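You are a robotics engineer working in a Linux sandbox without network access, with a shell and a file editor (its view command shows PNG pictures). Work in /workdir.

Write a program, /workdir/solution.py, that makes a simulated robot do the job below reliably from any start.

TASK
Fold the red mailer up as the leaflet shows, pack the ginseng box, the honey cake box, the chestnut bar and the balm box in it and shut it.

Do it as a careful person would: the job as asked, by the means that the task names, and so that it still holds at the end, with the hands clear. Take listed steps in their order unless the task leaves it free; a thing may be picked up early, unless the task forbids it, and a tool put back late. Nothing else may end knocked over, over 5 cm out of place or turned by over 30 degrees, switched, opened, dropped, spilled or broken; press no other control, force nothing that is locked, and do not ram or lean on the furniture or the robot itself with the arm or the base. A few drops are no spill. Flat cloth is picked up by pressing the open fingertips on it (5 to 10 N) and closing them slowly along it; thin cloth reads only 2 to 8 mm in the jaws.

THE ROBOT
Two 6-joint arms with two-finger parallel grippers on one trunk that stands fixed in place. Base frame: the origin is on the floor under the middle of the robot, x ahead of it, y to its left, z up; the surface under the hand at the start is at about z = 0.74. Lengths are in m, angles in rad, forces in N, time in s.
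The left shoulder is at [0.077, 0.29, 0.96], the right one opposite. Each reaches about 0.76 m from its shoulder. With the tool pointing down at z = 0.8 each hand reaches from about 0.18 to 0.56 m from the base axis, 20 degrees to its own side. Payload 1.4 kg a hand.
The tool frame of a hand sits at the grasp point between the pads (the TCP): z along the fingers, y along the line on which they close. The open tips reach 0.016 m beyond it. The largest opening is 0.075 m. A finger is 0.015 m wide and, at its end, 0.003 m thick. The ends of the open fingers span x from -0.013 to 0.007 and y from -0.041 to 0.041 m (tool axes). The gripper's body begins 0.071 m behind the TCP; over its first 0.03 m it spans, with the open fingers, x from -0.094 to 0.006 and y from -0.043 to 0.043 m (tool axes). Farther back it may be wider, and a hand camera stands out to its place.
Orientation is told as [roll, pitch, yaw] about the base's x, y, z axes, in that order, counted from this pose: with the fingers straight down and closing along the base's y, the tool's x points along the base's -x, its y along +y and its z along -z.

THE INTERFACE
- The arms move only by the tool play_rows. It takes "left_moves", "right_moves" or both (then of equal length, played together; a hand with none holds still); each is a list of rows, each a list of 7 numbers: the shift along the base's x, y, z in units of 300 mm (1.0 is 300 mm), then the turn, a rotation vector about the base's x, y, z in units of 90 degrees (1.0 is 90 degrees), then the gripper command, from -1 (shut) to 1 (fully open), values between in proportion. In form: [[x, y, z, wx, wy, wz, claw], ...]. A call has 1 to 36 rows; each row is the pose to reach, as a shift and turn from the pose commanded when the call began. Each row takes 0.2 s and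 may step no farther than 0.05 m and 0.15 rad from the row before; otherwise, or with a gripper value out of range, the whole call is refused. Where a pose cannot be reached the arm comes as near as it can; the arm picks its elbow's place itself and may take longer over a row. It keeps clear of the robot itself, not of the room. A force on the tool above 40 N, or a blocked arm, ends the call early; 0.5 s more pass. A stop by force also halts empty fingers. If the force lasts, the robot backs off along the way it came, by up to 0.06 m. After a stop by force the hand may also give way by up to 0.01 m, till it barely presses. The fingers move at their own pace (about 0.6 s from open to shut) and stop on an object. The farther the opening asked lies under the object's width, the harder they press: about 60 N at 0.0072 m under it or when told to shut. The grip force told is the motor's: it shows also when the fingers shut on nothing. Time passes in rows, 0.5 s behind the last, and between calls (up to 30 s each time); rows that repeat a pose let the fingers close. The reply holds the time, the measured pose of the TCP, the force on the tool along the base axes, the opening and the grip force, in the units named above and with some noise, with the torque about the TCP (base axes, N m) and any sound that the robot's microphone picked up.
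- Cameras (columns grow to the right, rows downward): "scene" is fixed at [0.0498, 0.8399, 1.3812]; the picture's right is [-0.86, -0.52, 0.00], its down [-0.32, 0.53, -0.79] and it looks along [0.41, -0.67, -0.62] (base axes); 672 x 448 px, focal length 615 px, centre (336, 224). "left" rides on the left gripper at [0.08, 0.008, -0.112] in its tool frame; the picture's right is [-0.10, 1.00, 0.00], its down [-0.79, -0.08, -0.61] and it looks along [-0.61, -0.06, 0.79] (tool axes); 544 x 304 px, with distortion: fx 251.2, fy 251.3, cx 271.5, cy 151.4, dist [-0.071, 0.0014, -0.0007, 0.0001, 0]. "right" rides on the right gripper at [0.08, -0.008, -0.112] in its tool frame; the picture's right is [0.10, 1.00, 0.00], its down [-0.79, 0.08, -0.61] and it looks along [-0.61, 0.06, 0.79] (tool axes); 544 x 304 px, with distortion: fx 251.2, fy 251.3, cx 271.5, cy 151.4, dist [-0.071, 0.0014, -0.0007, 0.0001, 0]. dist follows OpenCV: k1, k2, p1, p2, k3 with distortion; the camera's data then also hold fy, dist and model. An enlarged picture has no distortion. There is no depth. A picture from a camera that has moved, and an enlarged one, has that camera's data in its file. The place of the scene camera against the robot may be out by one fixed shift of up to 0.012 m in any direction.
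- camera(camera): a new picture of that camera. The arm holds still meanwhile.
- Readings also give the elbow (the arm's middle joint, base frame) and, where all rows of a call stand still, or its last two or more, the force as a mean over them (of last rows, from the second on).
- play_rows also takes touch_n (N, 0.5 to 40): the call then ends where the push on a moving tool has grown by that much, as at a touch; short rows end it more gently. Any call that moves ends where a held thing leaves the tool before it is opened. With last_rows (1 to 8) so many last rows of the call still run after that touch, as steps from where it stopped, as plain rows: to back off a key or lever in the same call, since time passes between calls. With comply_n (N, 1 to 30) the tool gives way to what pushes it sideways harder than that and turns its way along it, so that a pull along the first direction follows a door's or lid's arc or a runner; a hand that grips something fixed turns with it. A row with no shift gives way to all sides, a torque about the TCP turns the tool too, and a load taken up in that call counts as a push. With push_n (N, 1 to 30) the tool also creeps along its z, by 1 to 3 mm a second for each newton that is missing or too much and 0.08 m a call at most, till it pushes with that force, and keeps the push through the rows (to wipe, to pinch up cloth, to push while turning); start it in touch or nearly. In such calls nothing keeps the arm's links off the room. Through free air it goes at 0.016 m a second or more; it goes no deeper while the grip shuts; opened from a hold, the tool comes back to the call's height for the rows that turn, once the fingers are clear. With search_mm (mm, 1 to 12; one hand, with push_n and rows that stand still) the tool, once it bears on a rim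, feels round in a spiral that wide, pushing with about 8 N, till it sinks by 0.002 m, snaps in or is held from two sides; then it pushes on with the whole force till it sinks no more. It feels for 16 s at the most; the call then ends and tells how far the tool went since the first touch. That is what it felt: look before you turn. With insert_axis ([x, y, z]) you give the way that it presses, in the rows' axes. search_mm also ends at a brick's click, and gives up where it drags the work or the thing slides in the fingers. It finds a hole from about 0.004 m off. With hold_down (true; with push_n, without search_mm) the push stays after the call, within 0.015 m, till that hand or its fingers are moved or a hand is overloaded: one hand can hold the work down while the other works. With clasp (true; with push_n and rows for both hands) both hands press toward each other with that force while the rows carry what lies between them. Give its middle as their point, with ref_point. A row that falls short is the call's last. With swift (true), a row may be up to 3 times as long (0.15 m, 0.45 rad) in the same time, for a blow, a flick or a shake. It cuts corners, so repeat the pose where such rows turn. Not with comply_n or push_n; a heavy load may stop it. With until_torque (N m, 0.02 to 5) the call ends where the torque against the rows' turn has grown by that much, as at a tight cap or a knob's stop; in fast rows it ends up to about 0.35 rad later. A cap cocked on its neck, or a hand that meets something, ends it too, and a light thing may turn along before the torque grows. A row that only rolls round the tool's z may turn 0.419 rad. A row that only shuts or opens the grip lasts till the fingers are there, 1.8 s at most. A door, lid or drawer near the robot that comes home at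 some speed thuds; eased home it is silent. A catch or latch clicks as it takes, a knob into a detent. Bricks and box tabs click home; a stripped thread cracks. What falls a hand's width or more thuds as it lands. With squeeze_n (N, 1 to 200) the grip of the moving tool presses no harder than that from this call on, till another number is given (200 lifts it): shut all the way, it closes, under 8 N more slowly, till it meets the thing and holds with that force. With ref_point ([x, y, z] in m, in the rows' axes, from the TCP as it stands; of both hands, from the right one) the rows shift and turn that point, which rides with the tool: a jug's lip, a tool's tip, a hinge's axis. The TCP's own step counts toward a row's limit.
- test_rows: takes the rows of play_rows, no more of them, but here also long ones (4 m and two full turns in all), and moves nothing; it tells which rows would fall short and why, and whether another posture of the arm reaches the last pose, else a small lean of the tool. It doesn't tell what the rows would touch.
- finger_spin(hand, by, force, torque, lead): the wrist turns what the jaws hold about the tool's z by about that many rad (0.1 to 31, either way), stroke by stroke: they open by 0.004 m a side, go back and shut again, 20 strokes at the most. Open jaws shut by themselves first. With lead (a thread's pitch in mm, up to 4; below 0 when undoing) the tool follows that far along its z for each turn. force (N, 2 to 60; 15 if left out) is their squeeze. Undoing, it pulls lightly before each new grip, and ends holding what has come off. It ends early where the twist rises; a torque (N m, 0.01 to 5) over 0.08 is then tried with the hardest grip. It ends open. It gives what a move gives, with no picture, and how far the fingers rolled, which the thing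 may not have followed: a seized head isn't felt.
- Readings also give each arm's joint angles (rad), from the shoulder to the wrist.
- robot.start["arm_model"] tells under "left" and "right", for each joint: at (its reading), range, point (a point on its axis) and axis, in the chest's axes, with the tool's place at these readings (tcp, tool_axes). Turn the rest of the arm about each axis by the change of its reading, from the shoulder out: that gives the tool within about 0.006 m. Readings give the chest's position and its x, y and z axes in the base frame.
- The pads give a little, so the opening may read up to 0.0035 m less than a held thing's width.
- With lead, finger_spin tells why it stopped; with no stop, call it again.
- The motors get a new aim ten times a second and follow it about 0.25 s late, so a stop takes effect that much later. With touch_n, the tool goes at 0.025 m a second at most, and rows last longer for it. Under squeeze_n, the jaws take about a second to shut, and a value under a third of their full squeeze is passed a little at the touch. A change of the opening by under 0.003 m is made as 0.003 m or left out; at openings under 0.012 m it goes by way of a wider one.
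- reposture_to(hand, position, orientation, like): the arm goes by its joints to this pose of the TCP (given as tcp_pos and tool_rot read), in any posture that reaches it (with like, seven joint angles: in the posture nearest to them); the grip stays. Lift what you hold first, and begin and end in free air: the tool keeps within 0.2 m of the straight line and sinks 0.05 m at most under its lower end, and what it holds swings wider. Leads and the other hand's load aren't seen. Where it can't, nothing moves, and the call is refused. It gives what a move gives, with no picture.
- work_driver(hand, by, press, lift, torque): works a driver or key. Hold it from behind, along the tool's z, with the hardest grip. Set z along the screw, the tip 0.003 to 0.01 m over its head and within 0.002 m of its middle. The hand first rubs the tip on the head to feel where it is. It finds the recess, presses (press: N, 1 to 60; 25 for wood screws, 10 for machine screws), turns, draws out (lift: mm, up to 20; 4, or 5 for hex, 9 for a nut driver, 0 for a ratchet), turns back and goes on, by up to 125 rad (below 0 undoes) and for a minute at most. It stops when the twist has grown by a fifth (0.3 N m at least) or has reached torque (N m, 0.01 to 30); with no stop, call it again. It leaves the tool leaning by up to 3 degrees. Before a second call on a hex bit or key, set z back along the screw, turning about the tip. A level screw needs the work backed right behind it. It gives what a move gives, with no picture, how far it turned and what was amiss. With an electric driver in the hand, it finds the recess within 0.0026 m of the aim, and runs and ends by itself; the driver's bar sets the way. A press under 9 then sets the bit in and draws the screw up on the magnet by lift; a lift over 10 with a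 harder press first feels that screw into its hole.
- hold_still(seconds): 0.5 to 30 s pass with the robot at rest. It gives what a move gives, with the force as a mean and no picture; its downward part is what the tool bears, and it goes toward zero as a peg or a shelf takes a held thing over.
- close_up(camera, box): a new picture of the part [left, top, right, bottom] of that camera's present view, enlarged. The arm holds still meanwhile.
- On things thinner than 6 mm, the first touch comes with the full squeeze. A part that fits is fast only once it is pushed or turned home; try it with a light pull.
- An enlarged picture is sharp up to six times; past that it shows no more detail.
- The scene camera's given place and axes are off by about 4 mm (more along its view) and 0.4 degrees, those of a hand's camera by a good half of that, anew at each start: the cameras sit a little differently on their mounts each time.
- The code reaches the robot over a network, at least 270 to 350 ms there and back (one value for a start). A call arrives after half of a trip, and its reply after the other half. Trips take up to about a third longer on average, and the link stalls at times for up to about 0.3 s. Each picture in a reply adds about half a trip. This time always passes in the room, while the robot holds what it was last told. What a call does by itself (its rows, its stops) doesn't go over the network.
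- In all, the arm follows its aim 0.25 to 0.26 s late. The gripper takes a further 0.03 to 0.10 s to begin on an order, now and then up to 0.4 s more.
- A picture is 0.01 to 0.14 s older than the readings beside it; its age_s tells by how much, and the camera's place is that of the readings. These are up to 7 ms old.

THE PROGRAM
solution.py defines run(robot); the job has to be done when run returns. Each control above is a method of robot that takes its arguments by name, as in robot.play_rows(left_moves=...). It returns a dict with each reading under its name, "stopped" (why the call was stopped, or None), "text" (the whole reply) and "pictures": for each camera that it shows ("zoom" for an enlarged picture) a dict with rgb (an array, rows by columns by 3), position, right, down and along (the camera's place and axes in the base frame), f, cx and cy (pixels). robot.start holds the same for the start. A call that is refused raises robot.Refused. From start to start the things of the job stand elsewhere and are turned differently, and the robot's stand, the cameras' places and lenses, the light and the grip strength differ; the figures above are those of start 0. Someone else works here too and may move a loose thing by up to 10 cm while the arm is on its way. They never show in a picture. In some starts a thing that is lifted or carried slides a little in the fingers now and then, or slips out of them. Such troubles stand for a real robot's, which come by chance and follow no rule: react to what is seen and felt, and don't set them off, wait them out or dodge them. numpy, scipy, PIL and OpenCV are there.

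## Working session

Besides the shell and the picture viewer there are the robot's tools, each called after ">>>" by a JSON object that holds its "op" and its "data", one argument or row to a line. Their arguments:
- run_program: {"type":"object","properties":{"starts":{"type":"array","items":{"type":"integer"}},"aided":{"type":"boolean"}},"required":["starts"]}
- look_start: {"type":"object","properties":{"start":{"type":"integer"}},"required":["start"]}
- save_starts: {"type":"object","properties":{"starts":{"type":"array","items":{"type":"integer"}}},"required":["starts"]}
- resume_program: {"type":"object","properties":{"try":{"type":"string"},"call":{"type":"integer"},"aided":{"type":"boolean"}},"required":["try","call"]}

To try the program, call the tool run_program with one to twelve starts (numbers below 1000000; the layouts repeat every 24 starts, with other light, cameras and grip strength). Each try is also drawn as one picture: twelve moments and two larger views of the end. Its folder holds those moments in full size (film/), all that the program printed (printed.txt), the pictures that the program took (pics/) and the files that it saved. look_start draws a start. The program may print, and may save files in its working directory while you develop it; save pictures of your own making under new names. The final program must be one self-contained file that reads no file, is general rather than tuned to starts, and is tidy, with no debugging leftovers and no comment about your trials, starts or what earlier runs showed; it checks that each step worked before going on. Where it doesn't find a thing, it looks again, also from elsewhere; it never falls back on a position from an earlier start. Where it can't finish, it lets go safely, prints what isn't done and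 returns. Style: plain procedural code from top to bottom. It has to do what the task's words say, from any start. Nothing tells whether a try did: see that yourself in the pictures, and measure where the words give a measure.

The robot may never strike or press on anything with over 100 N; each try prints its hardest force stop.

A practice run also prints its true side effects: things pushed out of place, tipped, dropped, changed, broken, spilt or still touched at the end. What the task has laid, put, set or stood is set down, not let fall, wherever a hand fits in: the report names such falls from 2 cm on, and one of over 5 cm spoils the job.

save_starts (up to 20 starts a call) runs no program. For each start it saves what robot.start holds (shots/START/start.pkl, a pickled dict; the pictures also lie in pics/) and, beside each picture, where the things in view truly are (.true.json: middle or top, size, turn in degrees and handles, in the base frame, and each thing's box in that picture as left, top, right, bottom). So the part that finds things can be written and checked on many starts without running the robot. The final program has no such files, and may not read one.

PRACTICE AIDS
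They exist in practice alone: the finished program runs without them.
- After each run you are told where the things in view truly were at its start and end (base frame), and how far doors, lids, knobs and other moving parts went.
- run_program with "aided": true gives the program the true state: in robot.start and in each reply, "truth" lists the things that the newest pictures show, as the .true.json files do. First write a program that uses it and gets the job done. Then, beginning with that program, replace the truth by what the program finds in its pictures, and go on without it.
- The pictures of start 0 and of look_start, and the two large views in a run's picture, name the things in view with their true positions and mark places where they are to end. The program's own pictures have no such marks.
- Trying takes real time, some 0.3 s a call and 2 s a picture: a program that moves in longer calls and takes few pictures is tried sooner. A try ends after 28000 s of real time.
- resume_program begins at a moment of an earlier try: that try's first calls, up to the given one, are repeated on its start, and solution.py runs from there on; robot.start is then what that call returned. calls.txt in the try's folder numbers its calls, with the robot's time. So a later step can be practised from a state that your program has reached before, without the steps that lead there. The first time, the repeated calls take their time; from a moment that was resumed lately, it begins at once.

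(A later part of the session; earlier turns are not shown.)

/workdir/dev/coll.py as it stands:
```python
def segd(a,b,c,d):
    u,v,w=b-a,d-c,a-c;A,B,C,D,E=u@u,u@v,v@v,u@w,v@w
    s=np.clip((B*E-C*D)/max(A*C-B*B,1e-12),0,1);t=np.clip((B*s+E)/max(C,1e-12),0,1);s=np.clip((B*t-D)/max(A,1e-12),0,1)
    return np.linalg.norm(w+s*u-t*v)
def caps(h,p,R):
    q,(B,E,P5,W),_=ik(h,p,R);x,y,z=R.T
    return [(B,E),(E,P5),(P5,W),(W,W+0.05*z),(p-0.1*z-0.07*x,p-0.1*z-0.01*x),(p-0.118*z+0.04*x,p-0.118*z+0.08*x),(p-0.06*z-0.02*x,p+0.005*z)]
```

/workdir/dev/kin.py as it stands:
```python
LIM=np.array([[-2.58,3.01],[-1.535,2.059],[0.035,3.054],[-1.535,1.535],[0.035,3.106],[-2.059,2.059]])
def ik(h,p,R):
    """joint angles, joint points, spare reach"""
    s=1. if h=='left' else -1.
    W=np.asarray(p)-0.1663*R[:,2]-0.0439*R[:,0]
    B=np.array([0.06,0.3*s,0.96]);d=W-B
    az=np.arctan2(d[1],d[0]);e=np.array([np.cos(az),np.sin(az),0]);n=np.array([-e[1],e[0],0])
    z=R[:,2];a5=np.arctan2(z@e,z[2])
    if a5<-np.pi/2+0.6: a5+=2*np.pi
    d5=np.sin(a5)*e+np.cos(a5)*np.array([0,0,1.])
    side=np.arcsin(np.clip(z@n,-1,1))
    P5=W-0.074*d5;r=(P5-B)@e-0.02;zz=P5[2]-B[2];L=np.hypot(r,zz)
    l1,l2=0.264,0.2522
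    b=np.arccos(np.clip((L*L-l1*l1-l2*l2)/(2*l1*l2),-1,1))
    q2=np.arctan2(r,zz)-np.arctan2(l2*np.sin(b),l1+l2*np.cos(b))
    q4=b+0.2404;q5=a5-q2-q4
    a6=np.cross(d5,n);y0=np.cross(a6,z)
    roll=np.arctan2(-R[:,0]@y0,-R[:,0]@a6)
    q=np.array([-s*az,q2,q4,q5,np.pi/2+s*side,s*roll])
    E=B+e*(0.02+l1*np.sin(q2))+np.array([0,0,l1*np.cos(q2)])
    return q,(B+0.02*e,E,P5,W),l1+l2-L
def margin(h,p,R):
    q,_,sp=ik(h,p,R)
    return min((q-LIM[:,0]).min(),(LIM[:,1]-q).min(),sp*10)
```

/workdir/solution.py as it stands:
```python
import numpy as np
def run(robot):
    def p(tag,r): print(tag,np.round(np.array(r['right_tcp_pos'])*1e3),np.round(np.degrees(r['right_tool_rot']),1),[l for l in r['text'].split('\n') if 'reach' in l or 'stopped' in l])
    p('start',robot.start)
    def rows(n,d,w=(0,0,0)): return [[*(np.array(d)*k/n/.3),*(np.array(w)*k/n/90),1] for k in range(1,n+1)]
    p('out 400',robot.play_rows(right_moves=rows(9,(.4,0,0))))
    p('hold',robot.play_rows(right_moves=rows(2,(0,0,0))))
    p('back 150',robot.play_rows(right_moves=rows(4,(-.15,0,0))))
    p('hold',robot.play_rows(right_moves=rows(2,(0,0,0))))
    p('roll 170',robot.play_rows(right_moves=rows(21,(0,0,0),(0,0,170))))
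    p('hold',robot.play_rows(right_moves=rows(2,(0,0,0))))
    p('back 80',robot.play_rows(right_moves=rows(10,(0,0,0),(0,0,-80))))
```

```bash
cd /workdir; F='s/ (lfe|lbe|rfe|rbe|fw|bw|liw|low|lwt|riw|row|rwt)=-?[0-9]+//g; s/ r\[.* F\[([^]]*)\]/ rF[\1]/; s/stopped in row/row/; s/; the commanded.*//; s/ g[0-9]+ T-?[0-9.]+//'; for s in 7 19; do awk '/== fold_wings/,0' runs/056_start$s/log.txt | sed -E "$F" | cut -c1-150; done; for s in 8 10 16; do awk '/== fold_wings/,0' runs/056_start$s/log.txt | sed -E "$F" | grep -E "^\((38|43|48|67|71)|^eased|^pressed|^look" | cut -c1-150 | tail -9; done
```

```text
== fold_wings_and_flap t1070 #485  llw=92 rlw=94 tf=45 |M[ 1. -0.  1.] 0
look 0.13 #489 t1074 err [0.6 2.2 0.3] lid=0/-0 flap=42/45 
(10, 54, 99) #492 l[ 30 55 224] lag[-2 -4 -2] F[0.2 2 1.5] o74.7 rF[0 1.2 0 ] l=10 rlw=94 tf=48 |M[ 1. -1.  1.] -0
(10, 54, 99) #493 l[ 29 50 223] lag[-1 -5 -2] F[-1.3 -0.2 0.4] o74.4 rF[ 0.1 0.6 -0.6] l=11 rlw=94 tf=48 |M[ 1. -1.  2.] -0
(21, 66, 99) #494 l[ 30 21 201] lag[-2 -5 -3] F[0.5 1.3 2 ] o74.4 rF[-0.3 2.1 -0.9] l=23 rlw=94 tf=55 |M[ 2. -1.  1.] -0
(31, 78, 20) #495 l[ 30 -9 171] lag[-2 0 -2] F[-0.4 -1.9 2.8] o59.6 rF[-0.2 0.8 -0.1] llw=92 l=35 rlw=94 tf=63 |M[ 2. -1.  1.] -0
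(31, 78, 20) #496 l[ 29 -8 171] lag[-1 4 -1] F[ 1.9 -0.2 3.4] o59.9 rF[0.5 0.4 0.4] llw=92 l=36 rlw=94 tf=64 |M[ 2. -1.  1.] -0
(38, 90, 8) #497 l[ 28 -22 150] lag[-0 10 -0] F[-0.9 -4.3 3.2] o52.2 rF[-0.1 0.4 -0.3] l=44 rlw=94 tf=70 |M[2. 0. 1.] 1
(38, 90, 8) #498 l[ 28 -20 149] lag[ 0 14 2] F[ 0.7 -4.4 3.1] o52.2 rF[-0.3 0.8 -0.1] l=43 rlw=94 tf=73 |M[2. 0. 1.] 1
(38, 90, 8) #499 l[ 28 -17 151] lag[ 0 16 2] F[ 1 -1.9 3.5] o52.2 rF[0.5 2.2 0.2] llw=92 l=42 rlw=94 tf=75 |M[2. 1. 1.] 1
(43, 102, 2) #500 l[ 28 -20 136] lag[ 0 18 3] F[ 0.6 -4.7 5 ] o46.6 rF[-0.4 2.8 0 ] l=47 rlw=94 tf=92 |M[2. 2. 1.] 1
(48, 112) #501 l[ 26 -20 122] lag[ 2 17 6] F[-0.2 -5.1 2.9] o41.4 rF[-0.1 2.7 -0.7] l=53 rlw=94 tf=107 |M[1. 6. 1.] -0
(48, 112) #502 l[ 26 -18 126] lag[ 2 17 7] F[ 0.6 -5.2 3.5] o41.4 rF[ 0  1.6 -0.5] l=52 rlw=94 tf=108 |M[1. 6. 1.] -0
(55, 116) #503 l[ 27 -20 112] lag[ 1 16 9] F[ 0.9 -3.9 2.9] o41.4 rF[ 0.6 2.2 -0.2] l=59 rlw=94 tf=116 |M[1. 6. 1.] -0
(62, 116) #504 l[ 26 -24 101] lag[ 2 15 9] F[-0.3 -4.7 2 ] o41.4 rF[ 0.3 2.7 -0.4] l=65 rlw=94 tf=117 |M[2. 7. 1.] -0
(67, 114) #505 l[ 26 -23 95] lag[ 2 12 5] F[-0.7 -4.1 2.6] o44.8 rF[-0.4 2.3 0 ] l=66 rlw=94 tf=116 |M[2. 7. 1.] -0
(67, 114) #506 l[ 26 -25 92] lag[ 2 10 5] F[-1.7 -3.1 2.8] o44.4 rF[0.2 2 0.5] l=66 rlw=94 tf=114 |M[2. 7. 1.] -0
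(71, 111) #507 l[ 26 -23 87] lag[2 7 2] F[-0.8 -4.2 2.7] o47.7 rF[-0.2 2.4 -0.2] l=68 rlw=94 tf=114 |M[2. 7. 1.] -0
(71, 111) #508 l[ 26 -24 85] lag[2 4 1] F[-2.4 -4.2 4.1] o48.1 rF[-0.4 1.9 0.2] l=69 rlw=94 tf=114 |M[2. 7. 1.] -0
eased #509 l[ 28 -46 90] lag[ -4 -10 -4] F[-2.3 -0  3 ] o75.1 rF[-0.9 0.6 -0.3] l=67 rlw=94 tf=102 |M[2. 1. 1.] -0
down #510 l[ 28 -52 63] lag[-4 -6 -3] F[0.3 0.6 1.2] o75.1 l=88 rlw=94 tf=92 |M[2. 1. 1.] -0
pressed #515 l[ 25 -51 56] lag[-12 -13 -9] F[ 0.1 -2.2 11 ] o75.1 l=91 rlw=94 tf=88 |M[2. 1. 1.] -0
look 0.05 #521 t1143 err [-0.2  0.3 -0.5] lid=87/91 flap=90/88 
== shut t1143 #521  llw=92 rlw=94 |M[0. 0. 1.] 0
The mailer is folded, packed and shut.
== fold_wings_and_flap t1055 #471  llw=89 rlw=96 tf=44 |M[-2.  0.  1.] 1
look 0.13 #475 t1058 err [ 0.6 -0.5 -0.3] lid=2/0 flap=40/44 
(10, 54, 99) #478 l[ 28 54 225] lag[-0 -5 -3] F[0.6 2 2.3] o74.6 rF[ 0  0.9 -1 ] l=9 rlw=96 tf=49 |M[-0. -2.  1.] 0
(10, 54, 99) #479 l[ 28 50 223] lag[-0 -6 -4] F[0.8 2.3 0.9] o74.6 rF[-0.2 1.7 0 ] l=11 rlw=96 tf=49 |M[-0. -2.  1.] 0
(21, 66, 99) #480 l[ 29 20 200] lag[-1 -5 -4] F[-1.4 0.5 1.7] o74.6 rF[-0.6 1.1 0.4] l=24 rlw=96 tf=57 |M[-0. -2.  1.] 0
(31, 78, 20) #481 l[ 29 -11 170] lag[-1 1 -1] F[-1 -0.8 4.2] o59.2 rF[0.2 0.6 0.1] llw=89 l=36 rlw=96 tf=63 |M[-0. -1.  1.] 0
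(31, 78, 20) #482 l[ 28 -9 170] lag[0 6 0] F[ 1.3 -0.7 4.3] o59.4 rF[ 0.4 0.2 -0.2] llw=89 l=36 rlw=96 tf=64 |M[-0. -1.  1.] 0
(31, 78, 20) #483 l[ 27 -7 171] lag[1 9 1] F[ 0.2 -1.1 4.3] o59.4 rF[-0.4 0.4 -0.4] llw=89 l=36 rlw=96 tf=65 |M[-0. -1.  1.] 0
(38, 90, 8) #484 l[ 27 -19 152] lag[ 1 12 -0] F[ 0.2 -2.5 4.9] o52.8 rF[-0.2 1.6 -0.6] llw=89 l=43 rlw=96 tf=72 |M[-0. -1.  1.] 0
(43, 102, 2) #485 l[ 27 -24 134] lag[ 1 16 3] F[ 1.3 -3.1 2.9] o47.7 rF[-1  2.1 0 ] l=51 rlw=96 tf=79 |M[0. 5. 1.] 0
(43, 102, 2) #486 l[ 27 -19 136] lag[ 1 22 3] F[ 0.3 -5.6 3.7] o47.7 rF[-0.2 3.2 -0.4] l=49 rlw=96 tf=84 |M[-0.  6.  1.] 0
(43, 102, 2) #487 l[ 27 -14 136] lag[ 1 21 4] F[-1.8 -5.4 4.2] o47.7 rF[-0.7 3.1 -0.7] l=48 rlw=96 tf=95 |M[-0.  6.  1.] 0
(48, 112) #488 l[ 27 -13 124] lag[ 1 18 7] F[ 0.4 -4  4.1] o41.8 rF[-0.4 3.1 -0.6] l=54 rlw=96 tf=117 |M[-0.  6.  1.] 0
(55, 116) #489 l[ 27 -18 112] lag[ 1 16 8] F[-0.2 -5.1 3.7] o41.8 rF[0.3 3.4 0.1] l=60 rlw=96 tf=119 |M[-0.  7.  1.] 0
(62, 116) #490 l[ 27 -22 102] lag[ 1 14 7] F[-1 -5.7 4.2] o41.8 rF[ 0.2 3.5 -1.4] l=66 rlw=96 tf=119 |M[-0.  7.  1.] 0
(67, 114) #491 l[ 27 -23 92] lag[ 1 12 7] F[-0.6 -5.7 2.3] o45.1 rF[-0.5 3.7 -0.8] l=70 rlw=96 tf=117 |M[-0.  7.  1.] 0
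(71, 111) #492 l[ 28 -24 85] lag[ 0 10 6] F[-0.1 -3.6 1.2] o48.4 rF[-0.5 3.4 -0.5] l=73 rlw=96 tf=114 |M[-0.  7.  1.] 0
eased #493 l[ 26 -48 91] lag[-2 -9 -4] F[0.2 0.4 2.4] o74.6 rF[ 0 -0.4 0.2] l=69 rlw=96 tf=102 |M[-0. -1.  1.] 0
down #494 l[ 26 -54 63] lag[-2 -5 -3] F[-0.7 0.6 2 ] o74.6 l=89 rlw=96 tf=91 |M[-0. -1.  1.] 0
pressed #499 l[ 23 -53 57] lag[-11 -13 -9] F[ 0.1 -1.5 11.6] o74.6 l=91 rlw=96 tf=88 |M[-0. -1.  1.] 0
look 0.05 #505 t1122 err [-0.2  0.4 -0.2] lid=87/91 flap=90/88 
== shut t1122 #505  llw=89 rlw=96 |M[0. 0. 1.] 0
The mailer is folded, packed and shut.
(38, 90, 8) #480 l[ 27 -21 150] lag[ 1 12 -0] F[-1.3 -4.1 3.2] o52.1 rF[-0.6 2 -0.3] llw=93 l=42 rlw=92 tf=75 |M[0. 0. 1.] 0
(38, 90, 8) #481 l[ 27 -19 150] lag[ 1 15 1] F[-1.1 -3.8 3.6] o52.1 rF[0.7 0.9 0.8] llw=93 l=42 rlw=92 tf=76 |M[0. 1. 1.] 0
(43, 102, 2) #482 l[ 27 -21 135] lag[ 1 15 2] F[-0.6 -3  3.9] o47.1 rF[ 0  2.5 -0.5] l=46 rlw=92 tf=92 |M[0. 3. 1.] 0
(48, 112) #483 l[ 27 -22 123] lag[ 1 15 5] F[ 0.2 -4  3.2] o41.6 rF[ 0.6 1.9 -0.6] l=52 rlw=92 tf=105 |M[0. 5. 1.] 0
(67, 114) #486 l[ 27 -26 92] lag[ 1 12 6] F[-0.4 -3.9 2 ] o44.9 rF[ 0.4 2.9 -0.2] l=68 rlw=92 tf=112 |M[-0.  8.  1.] 0
(71, 111) #487 l[ 27 -26 85] lag[ 1 10 5] F[-1.1 -3.1 1.9] o49.7 rF[ 0.6 1.9 -0.6] l=72 rlw=92 tf=110 |M[-0.  8.  1.] 0
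eased #488 l[ 27 -50 89] lag[-2 -7 -3] F[0.3 0.4 3.1] o75.0 rF[ 0.3 -0.9 0.2] l=70 rlw=92 tf=102 |M[-0.  2.  1.] 0
pressed #494 l[ 25 -55 57] lag[-11 -13 -9] F[-1.2 -2 11.7] o74.8 l=92 rlw=92 tf=88 |M[-0.  2.  1.] 0
look 0.05 #500 t1088 err [-0.2  0.7 -0.3] lid=87/92 flap=90/88 
(38, 90, 8) #574 l[ 28 -20 150] lag[-0 16 1] F[-0.4 -4.1 5 ] o51.9 rF[ 0.6 0.2 -0.6] llw=94 l=44 rlw=94 tf=77 |M[-1. -0.  1.] 1
(43, 102, 2) #575 l[ 27 -24 134] lag[ 1 20 3] F[-0.3 -5  4.7] o46.4 rF[-1.1 1.6 -0.2] l=50 rlw=94 tf=87 |M[-1.  4.  1.] 1
(43, 102, 2) #576 l[ 27 -17 136] lag[ 1 21 4] F[-0.2 -5  5.3] o46.4 rF[-0.7 2.1 -0.6] l=49 rlw=94 tf=96 |M[-1.  6.  1.] -0
(48, 112) #577 l[ 28 -16 123] lag[ 0 19 7] F[-0 -6.4 4.5] o41.3 rF[-0.3 3.1 -0.5] l=55 rlw=94 tf=115 |M[-1.  9.  1.] 1
(67, 114) #582 l[ 29 -28 90] lag[-1 -1 -2] F[-1.7 -3  4.2] o44.9 rF[-1  1.8 -0.1] l=67 rlw=94 tf=114 |M[-1.  8.  1.] -0
(71, 111) #583 l[ 29 -28 84] lag[-1 -0 -2] F[-0.5 -3.1 4.2] o48.0 rF[-0.2 1.4 -0.8] l=70 rlw=94 tf=113 |M[-1.  8.  1.] -0
eased #584 l[ 29 -46 93] lag[ -5 -13 -5] F[-0.5 0.9 1.5] o74.9 rF[0.6 0.3 0.8] l=66 rlw=94 tf=103 |M[-1. -0.  1.] -0
pressed #590 l[ 24 -54 58] lag[-12 -13 -10] F[-0.2 -1.1 11.9] o74.9 l=91 rlw=94 tf=88 |M[-1. -0.  1.] -0
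look 0.04 #596 t1362 err [-0.6  0.8  0.1] lid=87/91 flap=90/88 
(38, 90, 8) #485 l[ 28 -21 149] lag[ 0 12 0] F[ 0.6 -1.9 3.4] o51.9 rF[ 0.9 -0 -0.1] llw=93 l=42 rlw=95 tf=75 |M[-1. -0.  1.] 0
(38, 90, 8) #486 l[ 28 -19 149] lag[ 0 15 2] F[-0.4 -2.7 4 ] o51.9 rF[0.4 1 0.2] llw=93 l=42 rlw=95 tf=77 |M[-1. -0.  1.] 0
(43, 102, 2) #487 l[ 28 -21 136] lag[ 0 16 3] F[ 0.7 -3.1 3.9] o46.4 rF[ 0.7 1.8 -0.8] l=46 rlw=95 tf=92 |M[-1.  1.  1.] 0
(48, 112) #488 l[ 27 -21 124] lag[ 1 14 4] F[-0.6 -4.2 3.8] o41.0 rF[ 1.1 1.4 -0.9] l=50 rlw=94 tf=107 |M[-1.  4.  1.] 0
(67, 114) #491 l[ 28 -29 91] lag[ 0 12 6] F[-0.1 -3.8 2.9] o44.5 rF[ 0.6 2.3 -0.8] l=68 rlw=94 tf=111 |M[-1.  5.  1.] 0
(71, 111) #492 l[ 28 -29 86] lag[ 0 10 5] F[-0.1 -2.4 2.5] o49.5 rF[-1  1.8 -0.5] l=69 rlw=94 tf=108 |M[-1.  5.  1.] 0
eased #493 l[ 28 -47 91] lag[ -3 -10 -5] F[-0.7 0.6 1.5] o74.9 rF[-0.4 -0.4 0.3] l=67 rlw=94 tf=102 |M[-1.  1.  1.] 0
pressed #499 l[ 22 -55 55] lag[-12 -13 -9] F[-1.2 -2.2 12.8] o74.9 l=92 rlw=94 tf=88 |M[-2.  0.  1.] 0
look 0.04 #505 t1143 err [ 1.1 -0.4 -0.7] lid=87/92 flap=90/88 
```

```bash
cd /workdir && sed -n 1,150p src/20_see.py; sed -n 1,40p dev/geo.py
```

```text
# ---------------------------------------------------------------- seeing the mailer

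def project(view, points):
    """Pixels of points that are given in a camera's own axes."""
    x, y = np.moveaxis(np.clip(points[..., :2] / np.maximum(points[..., 2:], 1e-3), -1.6, 1.6), -1, 0)
    k1, k2, p1, p2, k3 = view.get('dist', np.zeros(5))
    r2 = x * x + y * y
    radial = 1 + r2 * (k1 + r2 * (k2 + r2 * k3))
    x, y = x * radial + 2 * p1 * x * y + p2 * (r2 + 2 * x * x), y * radial + p1 * (r2 + 2 * y * y) + 2 * p2 * x * y
    return np.stack([view['cx'] + view['f'] * x, view['cy'] + view.get('fy', view['f']) * y], -1)


def sample(image, pixels):
    """The image at pixels of any shape; 0 outside it."""
    x, y = (pixels[..., i].reshape(-1, 1).astype(np.float32) for i in (0, 1))
    parts = [cv2.remap(image, x[i:i + 30000], y[i:i + 30000], cv2.INTER_LINEAR) for i in range(0, len(x), 30000)]
    return np.concatenate(parts).reshape(pixels.shape[:-1] + image.shape[2:])


def ramp(values, zero, one):
    return np.clip((values - zero) / (one - zero), 0, 1)


def redness(rgb):
    """1 where a picture shows the red card, -1 where it surely does not, 0 where the dark robot may hide it."""
    r, g, b = np.moveaxis(cv2.GaussianBlur(rgb.astype(np.float32), (0, 0), 0.7), -1, 0)
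    red = ramp(g / (r + 1), 0.66, 0.44) * ramp((g - b) / (np.maximum(r - b, 0) + 2), 0.42, 0.22)
    return (red * ramp(r, 20, 45) - (1 - red) * ramp(g, 50, 75)).astype(np.float32)


def rims(spacing=6):
    """Points along the edge of every panel, on the flat blank."""
    points = {}
    for name, (*_, outline) in PANELS.items():
        corners = np.array([(u, v, 1.5) for u, v in outline])
        points[name] = np.vstack([np.linspace(a, b, int(np.linalg.norm(b - a) / spacing) + 1, endpoint=False)
                                  for a, b in zip(corners, np.roll(corners, -1, 0))])
    return points


RIMS = rims()


def silhouette(view, eye, folds):
    """Points of the mailer's outline as a camera sees it, by panel: their flat places, pixels and outward normals."""
    position, axes = eye
    drawn, seen = np.zeros(view['red'].shape, np.uint8), {}
    for name, (spin, shift) in panel_poses(folds).items():
        flat = RIMS[name] + (0, 0, 1.5 * np.sign((position - shift) @ spin[:, 2] - 1.5))
        points = (flat @ spin.T + shift - position) @ axes
        pixels = project(view, points)
        if (points[:, 2] > 20).any():
            cv2.fillPoly(drawn, [np.round(pixels * 16).astype(np.int32)], 1, shift=4)
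            seen[name] = flat, pixels, (np.abs(points[:, :2]) < 1.3 * points[:, 2:]).all(1)
    found, size = {}, np.array(drawn.shape[::-1])
    for name, (flat, pixels, ahead) in seen.items():
        along = np.roll(pixels, -1, 0) - pixels
        middle = pixels + along / 2
        normal = along[:, ::-1] * (1, -1) / (np.linalg.norm(along, axis=1, keepdims=True) + 1e-9)
        normal *= np.sign((normal * middle).sum(1) @ np.linalg.norm(along, axis=1))
        free = sample(drawn, middle[:, None] + normal[:, None] * [[2.5], [4.5], [7]]).max(1) == 0
        keep = free & ahead & np.roll(ahead, -1) & ((middle > 3) & (middle < size - 4)).all(1)
        if keep.any():
            found[name] = (flat + np.roll(flat, -1, 0))[keep] / 2, middle[keep], normal[keep]
    return found


def find_edges(view, outline, reach):
    """For each point of an outline, the nearest step from red to not red along its normal."""
    edges, steps = {}, np.arange(-reach - 4, reach + 5)
    for name, (flat, pixels, normal) in outline.items():
        profile = sample(view['red'], pixels[:, None] + normal[:, None] * steps[:, None])
        windows = np.lib.stride_tricks.sliding_window_view(profile, 9, 1)
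        inner, outer = windows[..., :4].mean(2), -windows[..., 5:].mean(2)
        best = (np.minimum(inner, outer) + 0.3 * (inner + outer) - 0.3 * np.abs(steps[4:-4]) / reach).argmax(1)
        rows = np.arange(len(best))
        inner, outer = inner[rows, best, None], outer[rows, best, None]
        clear = np.minimum(inner, outer)[:, 0] > 0.4
        offset = steps[4:-4][best] + ramp(windows[rows, best], -outer.clip(0.4), inner.clip(0.4)).sum(1) - 4.5
        if clear.any():
            edges[name] = flat[clear], (pixels + normal * offset[:, None])[clear], normal[clear]
    return edges


def misfit(view, eye, poses, edges):
    """By how many pixels the mailer's outline misses the edges found for it."""
    if not edges:
        return np.zeros(0)
    points = np.vstack([flat @ poses[name][0].T + poses[name][1] for name, (flat, _, _) in edges.items()])
    pixels, normals = (np.vstack([edge[i] for edge in edges.values()]) for i in (1, 2))
    return ((project(view, (points - eye[0]) @ eye[1]) - pixels) * normals).sum(1)


def fit(views, model, spread, reaches):
    """Finds the small corrections with which model(corrections) -> (cameras, folds) matches the pictures.

    spread is the root of their covariance beforehand. Gives them, their covariance, and how many points of the
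    outline each picture shows in place.
    """
    x = np.zeros(len(spread))
    for reach in reaches:
        eyes, folds = model(spread @ x)
        edges = [find_edges(view, silhouette(view, eye, folds), reach) for view, eye in zip(views, eyes)]

        def errors(x):
            eyes, folds = model(spread @ x)
            poses = panel_poses(folds)
            return [misfit(view, eye, poses, found) for view, eye, found in zip(views, eyes, edges)]

        error = np.concatenate(errors(x))
        slopes = np.stack([(np.concatenate(errors(x + step)) - error) / 0.01 for step in np.eye(len(x)) * 0.01], 1)
        change = np.zeros(len(x))
        for scale in (reach, reach / 2, reach / 4, reach / 4):
            weight = 1 / (1 + ((error + slopes @ change) / scale) ** 2) ** 2 / (2 + reach / 3) ** 2
            normal = slopes.T @ (slopes * weight[:, None]) + np.eye(len(x))
            change = -np.linalg.solve(normal, slopes.T @ (weight * error) + x)
        x += change
    return spread @ x, spread @ np.linalg.solve(normal, spread.T), [int((np.abs(e) < 2).sum()) for e in errors(x)]


def as_view(camera, picture):
    """A picture together with its camera's pose: on the tool for a hand's camera, in the room for the scene camera."""
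    position, axes = picture['position'], np.stack([picture['right'], picture['down'], picture['along']], 1)
    view = dict(picture, camera=camera, mount=(position, axes))
    if camera in HANDS:
        tcp, tool_axes = S.read[camera]
        view.update(read=(tcp, tool_axes), lines=joint_lines(camera, tcp, tool_axes),
                    mount=((position - tcp) @ tool_axes, tool_axes.T @ axes))
    view['clear'], red = clear_of_arms(view), redness(picture['rgb'])
    view['red'] = np.maximum(red, red * view['clear'])
    view['small'] = cv2.resize(view['red'], None, fx=0.25, fy=0.25, interpolation=cv2.INTER_AREA)
    return view


def clear_of_arms(view):
    """1 where a picture is not covered by an arm, else 0."""
    (position, axes), clear = camera_pose(view), np.ones(view['rgb'].shape[:2], np.float32)
    for hand in HANDS:
        foot, shoulder, elbow, pitch, wrist, _ = (point for point, _ in joint_lines(hand, S.pos[hand], S.rot[hand]))
        limbs = [(foot - 0.08 * UP, shoulder, 0.06), (shoulder, elbow, 0.055), (elbow, pitch, 0.06)]
        if hand == view['camera']:
            finger = np.array([(8, -2, 19), (8, 6, 19), (-8, -2, 19), (-50, -2, -28), (-96, -2, -50), (10, 26, -46), (10, -2, -80)]) + (0, S.gap[hand] / 2, 0)
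            for part in finger, finger * (1, -1, 1), np.array([(x, y, z) for x in (10, -96) for y in (-50, 50) for z in (-68, -90)]):
                corners = project(view, (part / 1000 - view['mount'][0]) @ view['mount'][1])
                cv2.fillConvexPoly(clear, cv2.convexHull(corners.astype(np.int32)), 0)
        else:
            tips, palm, eye = (S.pos[hand] + S.rot[hand] @ point for point in ((0, 0, 0), (-0.045, 0, -0.085), (0.085, 0, -0.118)))
            limbs += [(pitch, wrist, 0.05), (wrist, palm, 0.07), (palm, tips, 0.045), (palm, eye, 0.025)]
"""offline clearance checks: exec after src/*.py"""
import glob
for f in sorted(glob.glob('/workdir/src/1*.py')): exec(open(f).read())
exec(open('/workdir/dev/kin.py').read());exec(open('/workdir/dev/coll.py').read())
np.set_printoptions(precision=0,suppress=True,linewidth=200)
def _box(x,y,z,n=5):
    g=np.stack(np.meshgrid(np.linspace(*x,n),np.linspace(*y,n),np.linspace(*z,n)),-1).reshape(-1,3)
    return g
def hand_points(gap):
    "tool frame, mm, origin at the tips"
    P={}
    for k,sg in (('f+',1),('f-',-1)):
        q=[]
        for d in (0,8,16,24,32,40,48,56,64,72,80,87):
            lo=np.interp(d,(0,46,68,87),(-5.5,-48,-94,-94));th=np.interp(d,(0,27,70,87),(3,6,20,20))
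            for x in np.linspace(lo,6,6): q+=[(x,sg*gap/2,-d),(x,sg*min(gap/2+th,max(43,gap/2+3+d*.05)),-d)]
        q=np.array(q);P[k]=q[q[:,2]>-20];P['s'+k[1]]=q[q[:,2]<-20]
    P['body']=_box((-94,6),(-43,43),(-117,-87),8)
    a=np.linspace(0,6.28,16);P['wrist']=np.array([(-44+38*np.cos(t),38*np.sin(t),-z) for t in a for z in np.arange(120,225,12)])
    P['cam']=np.vstack([_box((73,97),(-20,20),(-146,-122),3),_box((0,75),(-12,12),(-140,-120),6)])
    return P
def poly_dist(Q,poly):
    poly=np.array(poly,float);a=poly;b=np.roll(poly,-1,0);e=b-a;d=Q[:,None,:2]-a[None]
    t=np.clip((d*e).sum(2)/(e*e).sum(1),0,1);edge=np.linalg.norm(d-t[...,None]*e,axis=2).min(1)
    cr=e[:,0]*d[...,1]-e[:,1]*d[...,0];inside=(cr>=0).all(1)|(cr<=0).all(1)
    return np.hypot(np.where(inside,0,edge),Q[:,2]-1.5)-1.5
def clear(wp,folds,skip=()):
    "min distance per (hand part, panel); wp = at(...) waypoint"
    p,R,gap=wp;out={};o=local(p+TIP*R[:,2]);Rl=S.axes.T@R;poses=panel_poses(folds)
    for part,Q in hand_points(gap or 0).items():
        Q=o+Q@Rl.T;out[part,'table']=Q[:,2].min()
        for n,(A,t) in poses.items(): out[part,n]=poly_dist((Q-t)@A,PANELS[n][3]).min()
    return {k:v for k,v in out.items() if not any(k[1]==s or (k[0][0],k[1])==s or k==s for s in skip)}
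def worst(c,n=2): return ' '.join(f"{k[0]}/{k[1]}={v:.0f}" for k,v in sorted(c.items(),key=lambda x:x[1])[:n])
def kin(h,wp):
    "joint margin deg, spare reach mm, slab mm"
    q,_,sp=ik(h,wp[0],wp[1]);m=np.minimum(q-LIM[:,0],LIM[:,1]-q);C=caps(h,wp[0],wp[1])
    slab=min((np.hypot(max(P[0]-.161,0),max(P[2]-.876,0))-r)*1e3 for i,r in ((2,.066),(3,.044),(4,.04),(5,.018)) for P in C[i])
    return np.degrees(m.min()),m.argmin()+1,sp*1e3,slab
def arms(l,r):
```

```bash
cd /workdir && cat b.sh && wc -l src/*.py && cat src/10_lib.py
```

```text
#!/bin/bash
# build solution.py from src + harness + experiment, then dry-run it (always!): ./b.sh dev/rN.py layouts...
cd /workdir; f=$1; shift; cat src/*.py dev/harness.py dev/which.py "$f" > solution.py; python3 -m py_compile solution.py && python3 dev/mock.py "$@" 2>&1 | tail -${N:-40}
  352 src/10_lib.py
   44 src/15_model.py
  293 src/20_see.py
  116 src/25_items.py
  270 src/28_ready.py
  356 src/30_fold.py
   72 src/40_pack.py
  134 src/50_shut.py
   42 src/90_run.py
 1679 total
import re

import numpy as np
import cv2
from scipy.linalg import block_diag
from scipy.spatial.transform import Rotation

HANDS = ('left', 'right')
OTHER = {'left': 'right', 'right': 'left'}
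SIDE = {'left': -1, 'right': 1}       # sign of u on each hand's side of the mailer
DOWN = np.diag([-1., 1., -1.])        # tool axes at roll = pitch = yaw = 0
UP = np.array([0., 0., 1.])
TABLE = 0.74
TIP = 0.016                           # fingertips beyond the TCP
PALM = -0.071                         # the gripper's body, behind it


class S:
    """What is known about the robot and the mailer at present."""
    robot = reply = None
    read, sent = {}, {}                       # (position, axes) by the motors: as measured and as commanded
    pos, rot, force, gap = {}, {}, {}, {}     # measured, with the arms' errors taken out
    aim = {}                                  # commanded (position, axes, opening), likewise
    errors = {'left': np.zeros(18), 'right': np.zeros(18), 'scene': np.zeros(6)}
    doubt = None                              # root of the errors' covariance
    pressing = {}                             # for a hand that keeps up a push: its pose at rest and its aim
    origin, axes = np.zeros(3), np.eye(3)     # the mailer's frame
    folds = {}                                # the angles of its panels, in degrees
    table = easel = None                      # the table's near, far, right and left edges; the easel's near right corner
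    items = {}                                # the places (x, y, yaw) of the things that lie on the table
    places = {}                               # where the mailer is to be for each part of the job
    clicks = 0                                # how many were heard


class Failed(Exception):
    """A step that could not be brought to an end."""


def sin(degrees):
    return np.sin(np.radians(degrees))


def cos(degrees):
    return np.cos(np.radians(degrees))


def tan(degrees):
    return np.tan(np.radians(degrees))


def turn(vector):
    return cv2.Rodrigues(np.asarray(vector, float))[0]


def yawed(degrees):
    return turn([0, 0, np.radians(degrees)])


def rotvec(matrix):
    return Rotation.from_matrix(matrix).as_rotvec()


def unit(vector):
    return np.asarray(vector, float) / np.linalg.norm(vector)


# ---------------------------------------------------------------- the arms

def joint_lines(hand, position, axes):
    """A point on each joint's axis and its direction, from the shoulder out, for a pose of the tool."""
    foot, wrist = np.array([0.06, -0.3 * SIDE[hand], 0.96]), position - axes @ (0.0439, 0, 0.1663)
    ahead = unit((wrist - foot) * (1, 1, 0))
    across = np.array([-ahead[1], ahead[0], 0])
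    link = unit(axes[:, 2] - across * (across @ axes[:, 2]))
    shoulder, pitch = foot + 0.02 * ahead, wrist - 0.074 * link
    span = np.linalg.norm(pitch - shoulder)
    rise = np.arccos(min(1, (0.264 ** 2 + span ** 2 - 0.2522 ** 2) / (2 * 0.264 * span)))
    elbow = shoulder + turn(-rise * across) @ (pitch - shoulder) * 0.264 / span
    return [(foot, UP), (shoulder, across), (elbow, across), (pitch, across), (wrist, np.cross(link, across)), (wrist, axes[:, 2])]


MIDDLE = {hand: np.array([0.35, -0.15 * SIDE[hand], 0.85]) for hand in HANDS}
MIDDLE_LINES = {hand: joint_lines(hand, MIDDLE[hand], DOWN) for hand in HANDS}


def true_pose(hand, position, axes, errors=None, lines=None):
    """Where the tool is when the motors read a pose. The errors are the joints' offsets, a turn and a shift of the arm."""
    errors, middle = S.errors[hand] if errors is None else errors, MIDDLE[hand]
    lines = lines or joint_lines(hand, position, axes)
    for i in reversed(range(6)):
        (pivot, axis), (middle_pivot, middle_axis) = lines[i], MIDDLE_LINES[hand][i]
        spin = turn(axis * errors[i])
        position, axes = pivot + spin @ (position - pivot), spin @ axes
        middle = middle_pivot + turn(middle_axis * errors[i]) @ (middle - middle_pivot)
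    spin = turn(errors[6:9])
    return MIDDLE[hand] + errors[9:12] + spin @ (position - middle), spin @ axes


def motor_pose(hand, position, axes):
    """What the motors have to read for the tool to be in a pose."""
    guess = position, axes
    for _ in range(3):
        reached = true_pose(hand, *guess)
        guess = guess[0] + position - reached[0], guess[1] @ reached[1].T @ axes
    return guess[0], turn(rotvec(guess[1]))


def room(points):
    """How far points are from the wall and from the easel, which leans back."""
    x, y, z = np.moveaxis(points, -1, 0)
    ahead, aside = (S.easel[0] + 0.6 * (z - TABLE) - x) * 0.85, S.easel[1] - y
    return np.minimum(S.table[1] - x, np.hypot(ahead.clip(0), aside.clip(0)) + np.maximum(ahead, aside).clip(None, 0))


def wrist_roll(hand, position, axes, _=None):
    hinge = joint_lines(hand, position, axes)[4][1]
    return np.degrees(np.arctan2(axes[:, 1] @ hinge, -axes[:, 0] @ hinge))


def slack(hand, position, axes, _=None):
    """By how many degrees or mm a pose keeps off the arm's limits, the trunk, the furniture and the folded mailer."""
    (foot, _), (shoulder, across), (elbow, _), (pitch, _), (wrist, _), _ = joint_lines(hand, position, axes)
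    forearm, link = pitch - elbow, wrist - pitch
    bend = np.degrees(np.arctan2(np.cross(forearm, link) @ across, forearm @ link)) - 14
    roll = abs(wrist_roll(hand, position, axes))
    spheres = np.array([(0, -38, 12, 4), (0, 38, 12, 4), (-85, -35, -65, 12), (-85, 35, -65, 12), (0, -35, -80, 12),
                        (0, 35, -80, 12), (85, 0, -118, 20), (-44, 0, -166, 66)])
    points, radii = np.vstack([position + spheres[:, :3] @ axes.T / 1000, pitch]), np.append(spheres[:, 3], 66)
    gaps = [room(points) * 1000, np.linalg.norm((points - (0.161, 9, 0.876)).clip(0), axis=1) * 1000,
            np.linalg.norm((points - foot).clip((-9, -9, 0)), axis=1) * 1000 - 55]
    for middle, half in (((0, 0, 0), (112, 70, 66)), ((0, 70, 160), (155, 12, 95))) if 'back' in S.folds else ():
        gaps.append(np.linalg.norm((np.abs(local(points) - middle) - half).clip(0), axis=1))
    return min(88 - abs(bend), 118 - roll, 511 - np.linalg.norm(pitch - shoulder) * 1000, (gaps - radii).min())


# ---------------------------------------------------------------- moving

def note(reply):
    S.reply = reply
    S.clicks += sum(line.count('click') for line in reply.get('text', '').splitlines() if 'heard' in line)
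    for hand in HANDS:
        if hand + '_tcp_pos' in reply:
            S.read[hand] = np.array(reply[hand + '_tcp_pos']), Rotation.from_euler('xyz', reply[hand + '_tool_rot']).as_matrix() @ DOWN
            S.pos[hand], S.rot[hand] = true_pose(hand, *S.read[hand])
            S.force[hand] = np.array(reply[hand + '_ft_force'])
            S.gap[hand] = reply[hand + '_opening'] * 1000
    return reply


def aim_here(hand):
    S.sent[hand], S.aim[hand] = S.read[hand], (S.pos[hand], S.rot[hand], S.aim[hand][2])


def make_rows(paths, step, swing):
    """Cuts the hands' waypoints into equally many short steps; a wide roll goes through the middle of the wrist's range."""
    rows = {hand: [S.aim[hand]] for hand in paths}
    for i in range(max(map(len, paths.values()))):
        legs, count = {}, 1
        for hand, path in paths.items():
            start = rows[hand][-1]
            goal = [a if b is None else b for a, b in zip(start, path[min(i, len(path) - 1)])]
            roll = wrist_roll(hand, *goal) - wrist_roll(hand, *start)
            roll *= abs(roll) > 100
            shift, spin = goal[0] - start[0], rotvec(goal[1] @ yawed(-roll) @ start[1].T)
            legs[hand] = start, shift, spin, roll, goal[2] - start[2]
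            angle = max(np.linalg.norm(spin + np.radians(roll) * pose[1][:, 2]) for pose in (start, goal))
            count = max(count, int(np.ceil(max(np.linalg.norm(shift) * 1000 / step, angle / swing))))
        for hand, (start, shift, spin, roll, widen) in legs.items():
            for s in np.arange(1, count + 1) / count:
                rows[hand].append((start[0] + shift * s, turn(spin * s) @ start[1] @ yawed(roll * s), start[2] + widen * s))
    return {hand: poses[1:] for hand, poses in rows.items()}


def move(step=45, swing=0.13, rest=0, carrying=False, retries=6, **options):
    """Plays the waypoints given as left=[...] and right=[...]; False if the hands did not get to their end.

    It goes on past a row that falls a little short, and after a stop that only tells of card leaving the jaws
    or of a jolt to the hand that stands still.
    """
    rows = make_rows({hand: options.pop(hand) for hand in HANDS if hand in options}, step, swing)
    rows = {hand: poses + poses[-1:] * rest for hand, poses in rows.items()}
    orders = {hand: [(*motor_pose(hand, p, axes), gap) for p, axes, gap in poses] for hand, poses in rows.items()}
    done, total = 0, len(next(iter(rows.values())))
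    while done < total:
        count = min(36, total - done)
        for hand, poses in orders.items():
            turns = [np.linalg.norm(rotvec(axes @ S.sent[hand][1].T)) for _, axes, _ in poses[done:done + count]]
            count = next((i for i, angle in enumerate(turns) if angle > 2.9), count)
        moves = {hand + '_moves': [[*((p - S.sent[hand][0]) / 0.3).tolist(),
                                    *(rotvec(axes @ S.sent[hand][1].T) / (np.pi / 2)).tolist(),
                                    float(np.clip(gap / 37.5 - 1, -1, 1))]
                                   for p, axes, gap in poses[done:done + count]] for hand, poses in orders.items()}
        reply = note(S.robot.play_rows(**moves, **options))
        stop = reply['stopped'] or ''
        short = re.search(r'as far as the arm can: row (\d+)(?:.*?short by ([\d.]+) m)?', reply['text'])
        row = re.search(r'in row (\d+)', stop) or short
        done += min(count, int(row[1])) if row else count
        for hand, poses in rows.items():
            S.aim[hand], S.sent[hand] = poses[done - 1], orders[hand][done - 1][:2]
            S.pressing.pop(hand, None)
        if stop or short:
            for hand in HANDS if stop else rows:
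                aim_here(hand)
            pressing, S.pressing = S.pressing, {}
            if stop and pressing:
                move(**{hand: [aim] for hand, (_, aim) in pressing.items()}, step=10)
            S.pressing = pressing
            if not stop:
                go_on = float(short[2] or 1) < 0.015
            elif 'left the tool' in stop:
                go_on = not carrying
            else:
                go_on = 'changed by as much' not in stop and not any(hand + ' hand' in stop for hand in rows)
            if not go_on or not retries:
                return False
            remaining = {hand: poses[done - bool(stop):] for hand, poses in rows.items()}
            return (done == total and not stop) or move(step, swing, 0, carrying, retries - 1, **remaining, **options)
    return True


def go(hand, *path, **options):
    return move(**{hand: list(path)}, **options)


def travel(**paths):
    """Moves hands through free air, where they have to arrive."""
    for _ in range(3):
        if not move(**paths, rest=1):
            raise Failed('the way of a hand was blocked')
        astray = [hand for hand in paths if np.linalg.norm(lag(hand)) > 5.5]
        if not astray:
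            return
        paths = {hand: [S.aim[hand]] for hand in astray}
        for hand in astray:
            aim_here(hand)


def wait(seconds):
    note(S.robot.hold_still(seconds=seconds))


def jaws(hand, gap, **options):
    return go(hand, (None, None, gap), **options)


# ---------------------------------------------------------------- the mailer's frame
# Millimetres from the middle of the base: u to the right, v toward the lid, z up from the table.

def set_frame(x, y, yaw):
    S.origin, S.axes = np.array([x, y, TABLE]), yawed(yaw)


def frame():
    return np.array([*S.origin[:2], np.degrees(np.arctan2(S.axes[1, 0], S.axes[0, 0]))])


def world(points):
    return S.origin + np.asarray(points, float) @ S.axes.T / 1000


def local(position):
    return (position - S.origin) @ S.axes * 1000


def tool(along, edge):
    """Tool axes with the fingers along one direction and their straight edge toward another."""
    z = unit(along)
    x = unit(np.asarray(edge, float) - z * (z @ edge))
    return S.axes @ np.stack([x, np.cross(z, x), z], 1)


def leaning(hand, out=0, back=0, roll=0):
    """Tool axes that lean toward the hand's own side and toward the robot, by degrees.

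    At roll 0 the fingers' straight edge faces the robot and the jaws shut along u; at 90 it faces the hand's own side.
    """
    return tool((-SIDE[hand] * tan(out), tan(back), -1), (SIDE[hand] * sin(roll), -cos(roll), 0))


def at(point, axes, gap=None, finger=0):
    """The waypoint that has the middle between the fingertips (or, with finger = +-1, one of them) at a point."""
    aside = finger * gap / 2000 if finger else 0
    return world(point) - TIP * axes[:, 2] - aside * axes[:, 1], axes, gap


def over(place, z, lean=0, tilt=0, gap=None):
    """The waypoint with the fingertips at a height over a place (x, y, yaw), the straight edge and the lean toward its yaw."""
    axes = yawed(place[2] - 180) @ turn((np.radians(tilt), 0, 0)) @ turn((0, -np.radians(lean), 0)) @ DOWN
    return np.array([*place[:2], TABLE + z / 1000]) - TIP * axes[:, 2], axes, gap


def strained(hand, waypoint, force, where=TIP):
    """The aim that makes the soft wrist exert a force (N, mailer's axes) while it stands at a waypoint."""
    position, axes, gap = waypoint
    force, end = S.axes @ force, position + where * axes[:, 2]
    lines = joint_lines(hand, position, axes)
    for (pivot, axis), stiffness in ((lines[4], 15), (lines[3], 14)):
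        spin = turn(axis * (axis @ np.cross(end - pivot, force)) / stiffness)
        position, axes = pivot + spin @ (position - pivot), spin @ axes
    return position + force / 2200, axes, gap


def by(shift, hand, gap=None):
    """The waypoint that lies a shift away from the hand's present aim."""
    return S.aim[hand][0] + S.axes @ np.asarray(shift, float) / 1000, None, gap


def tip(hand, finger=0):
    return local(S.pos[hand] + S.rot[hand] @ (0, finger * S.gap[hand] / 2000, TIP))


def lag(hand):
    """How far the fingertips stay behind their aim."""
    return local(S.aim[hand][0] + TIP * S.aim[hand][1][:, 2]) - tip(hand)


def follow(hand, waypoints, most=45, **options):
    """Takes the fingertips through waypoints against a load, aiming beyond each by what the soft wrist gives way."""
    beyond = lag(hand) * (1, 1, 0)
    for position, axes, gap in waypoints:
        if not go(hand, (position + S.axes @ beyond / 1000, axes, gap), **options):
            return False
        beyond = lag(hand) * (1, 1, 0)
        beyond *= min(1, most / (np.linalg.norm(beyond) + 1e-9))
    return True


def touch_down(hand, newtons=3, depth=-16, finger=0):
    """Lowers the hand till it touches; gives the height of the fingertips there."""
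    go(hand, by((0, 0, depth - tip(hand, finger)[2]), hand), step=5, touch_n=newtons)
    return tip(hand, finger)[2]


def push(hand, force, rounds=2, where=TIP):
    """Presses on what the hand touches (N, mailer's axes), and keeps pressing till the hand is moved."""
    at_rest, asked = (S.pos[hand], S.rot[hand], None), np.array(force, float)
    for _ in range(rounds):
        go(hand, strained(hand, at_rest, asked, where), step=10, rest=1)
        missing = force + S.axes.T @ S.force[hand]
        if np.linalg.norm(missing) < 4:
            break
        asked += 0.8 * missing
    S.pressing[hand] = at_rest, S.aim[hand]


def lift_off(*hands, height=45):
    """Ends a press without dragging what was pressed, and rises."""
    paths = {}
    for hand in hands:
        position, axes = S.pos[hand], S.rot[hand]
        paths[hand] = [(position + (0, 0, up / 1000), axes, None) for up in (2, 5, height)]
    move(**paths)
```

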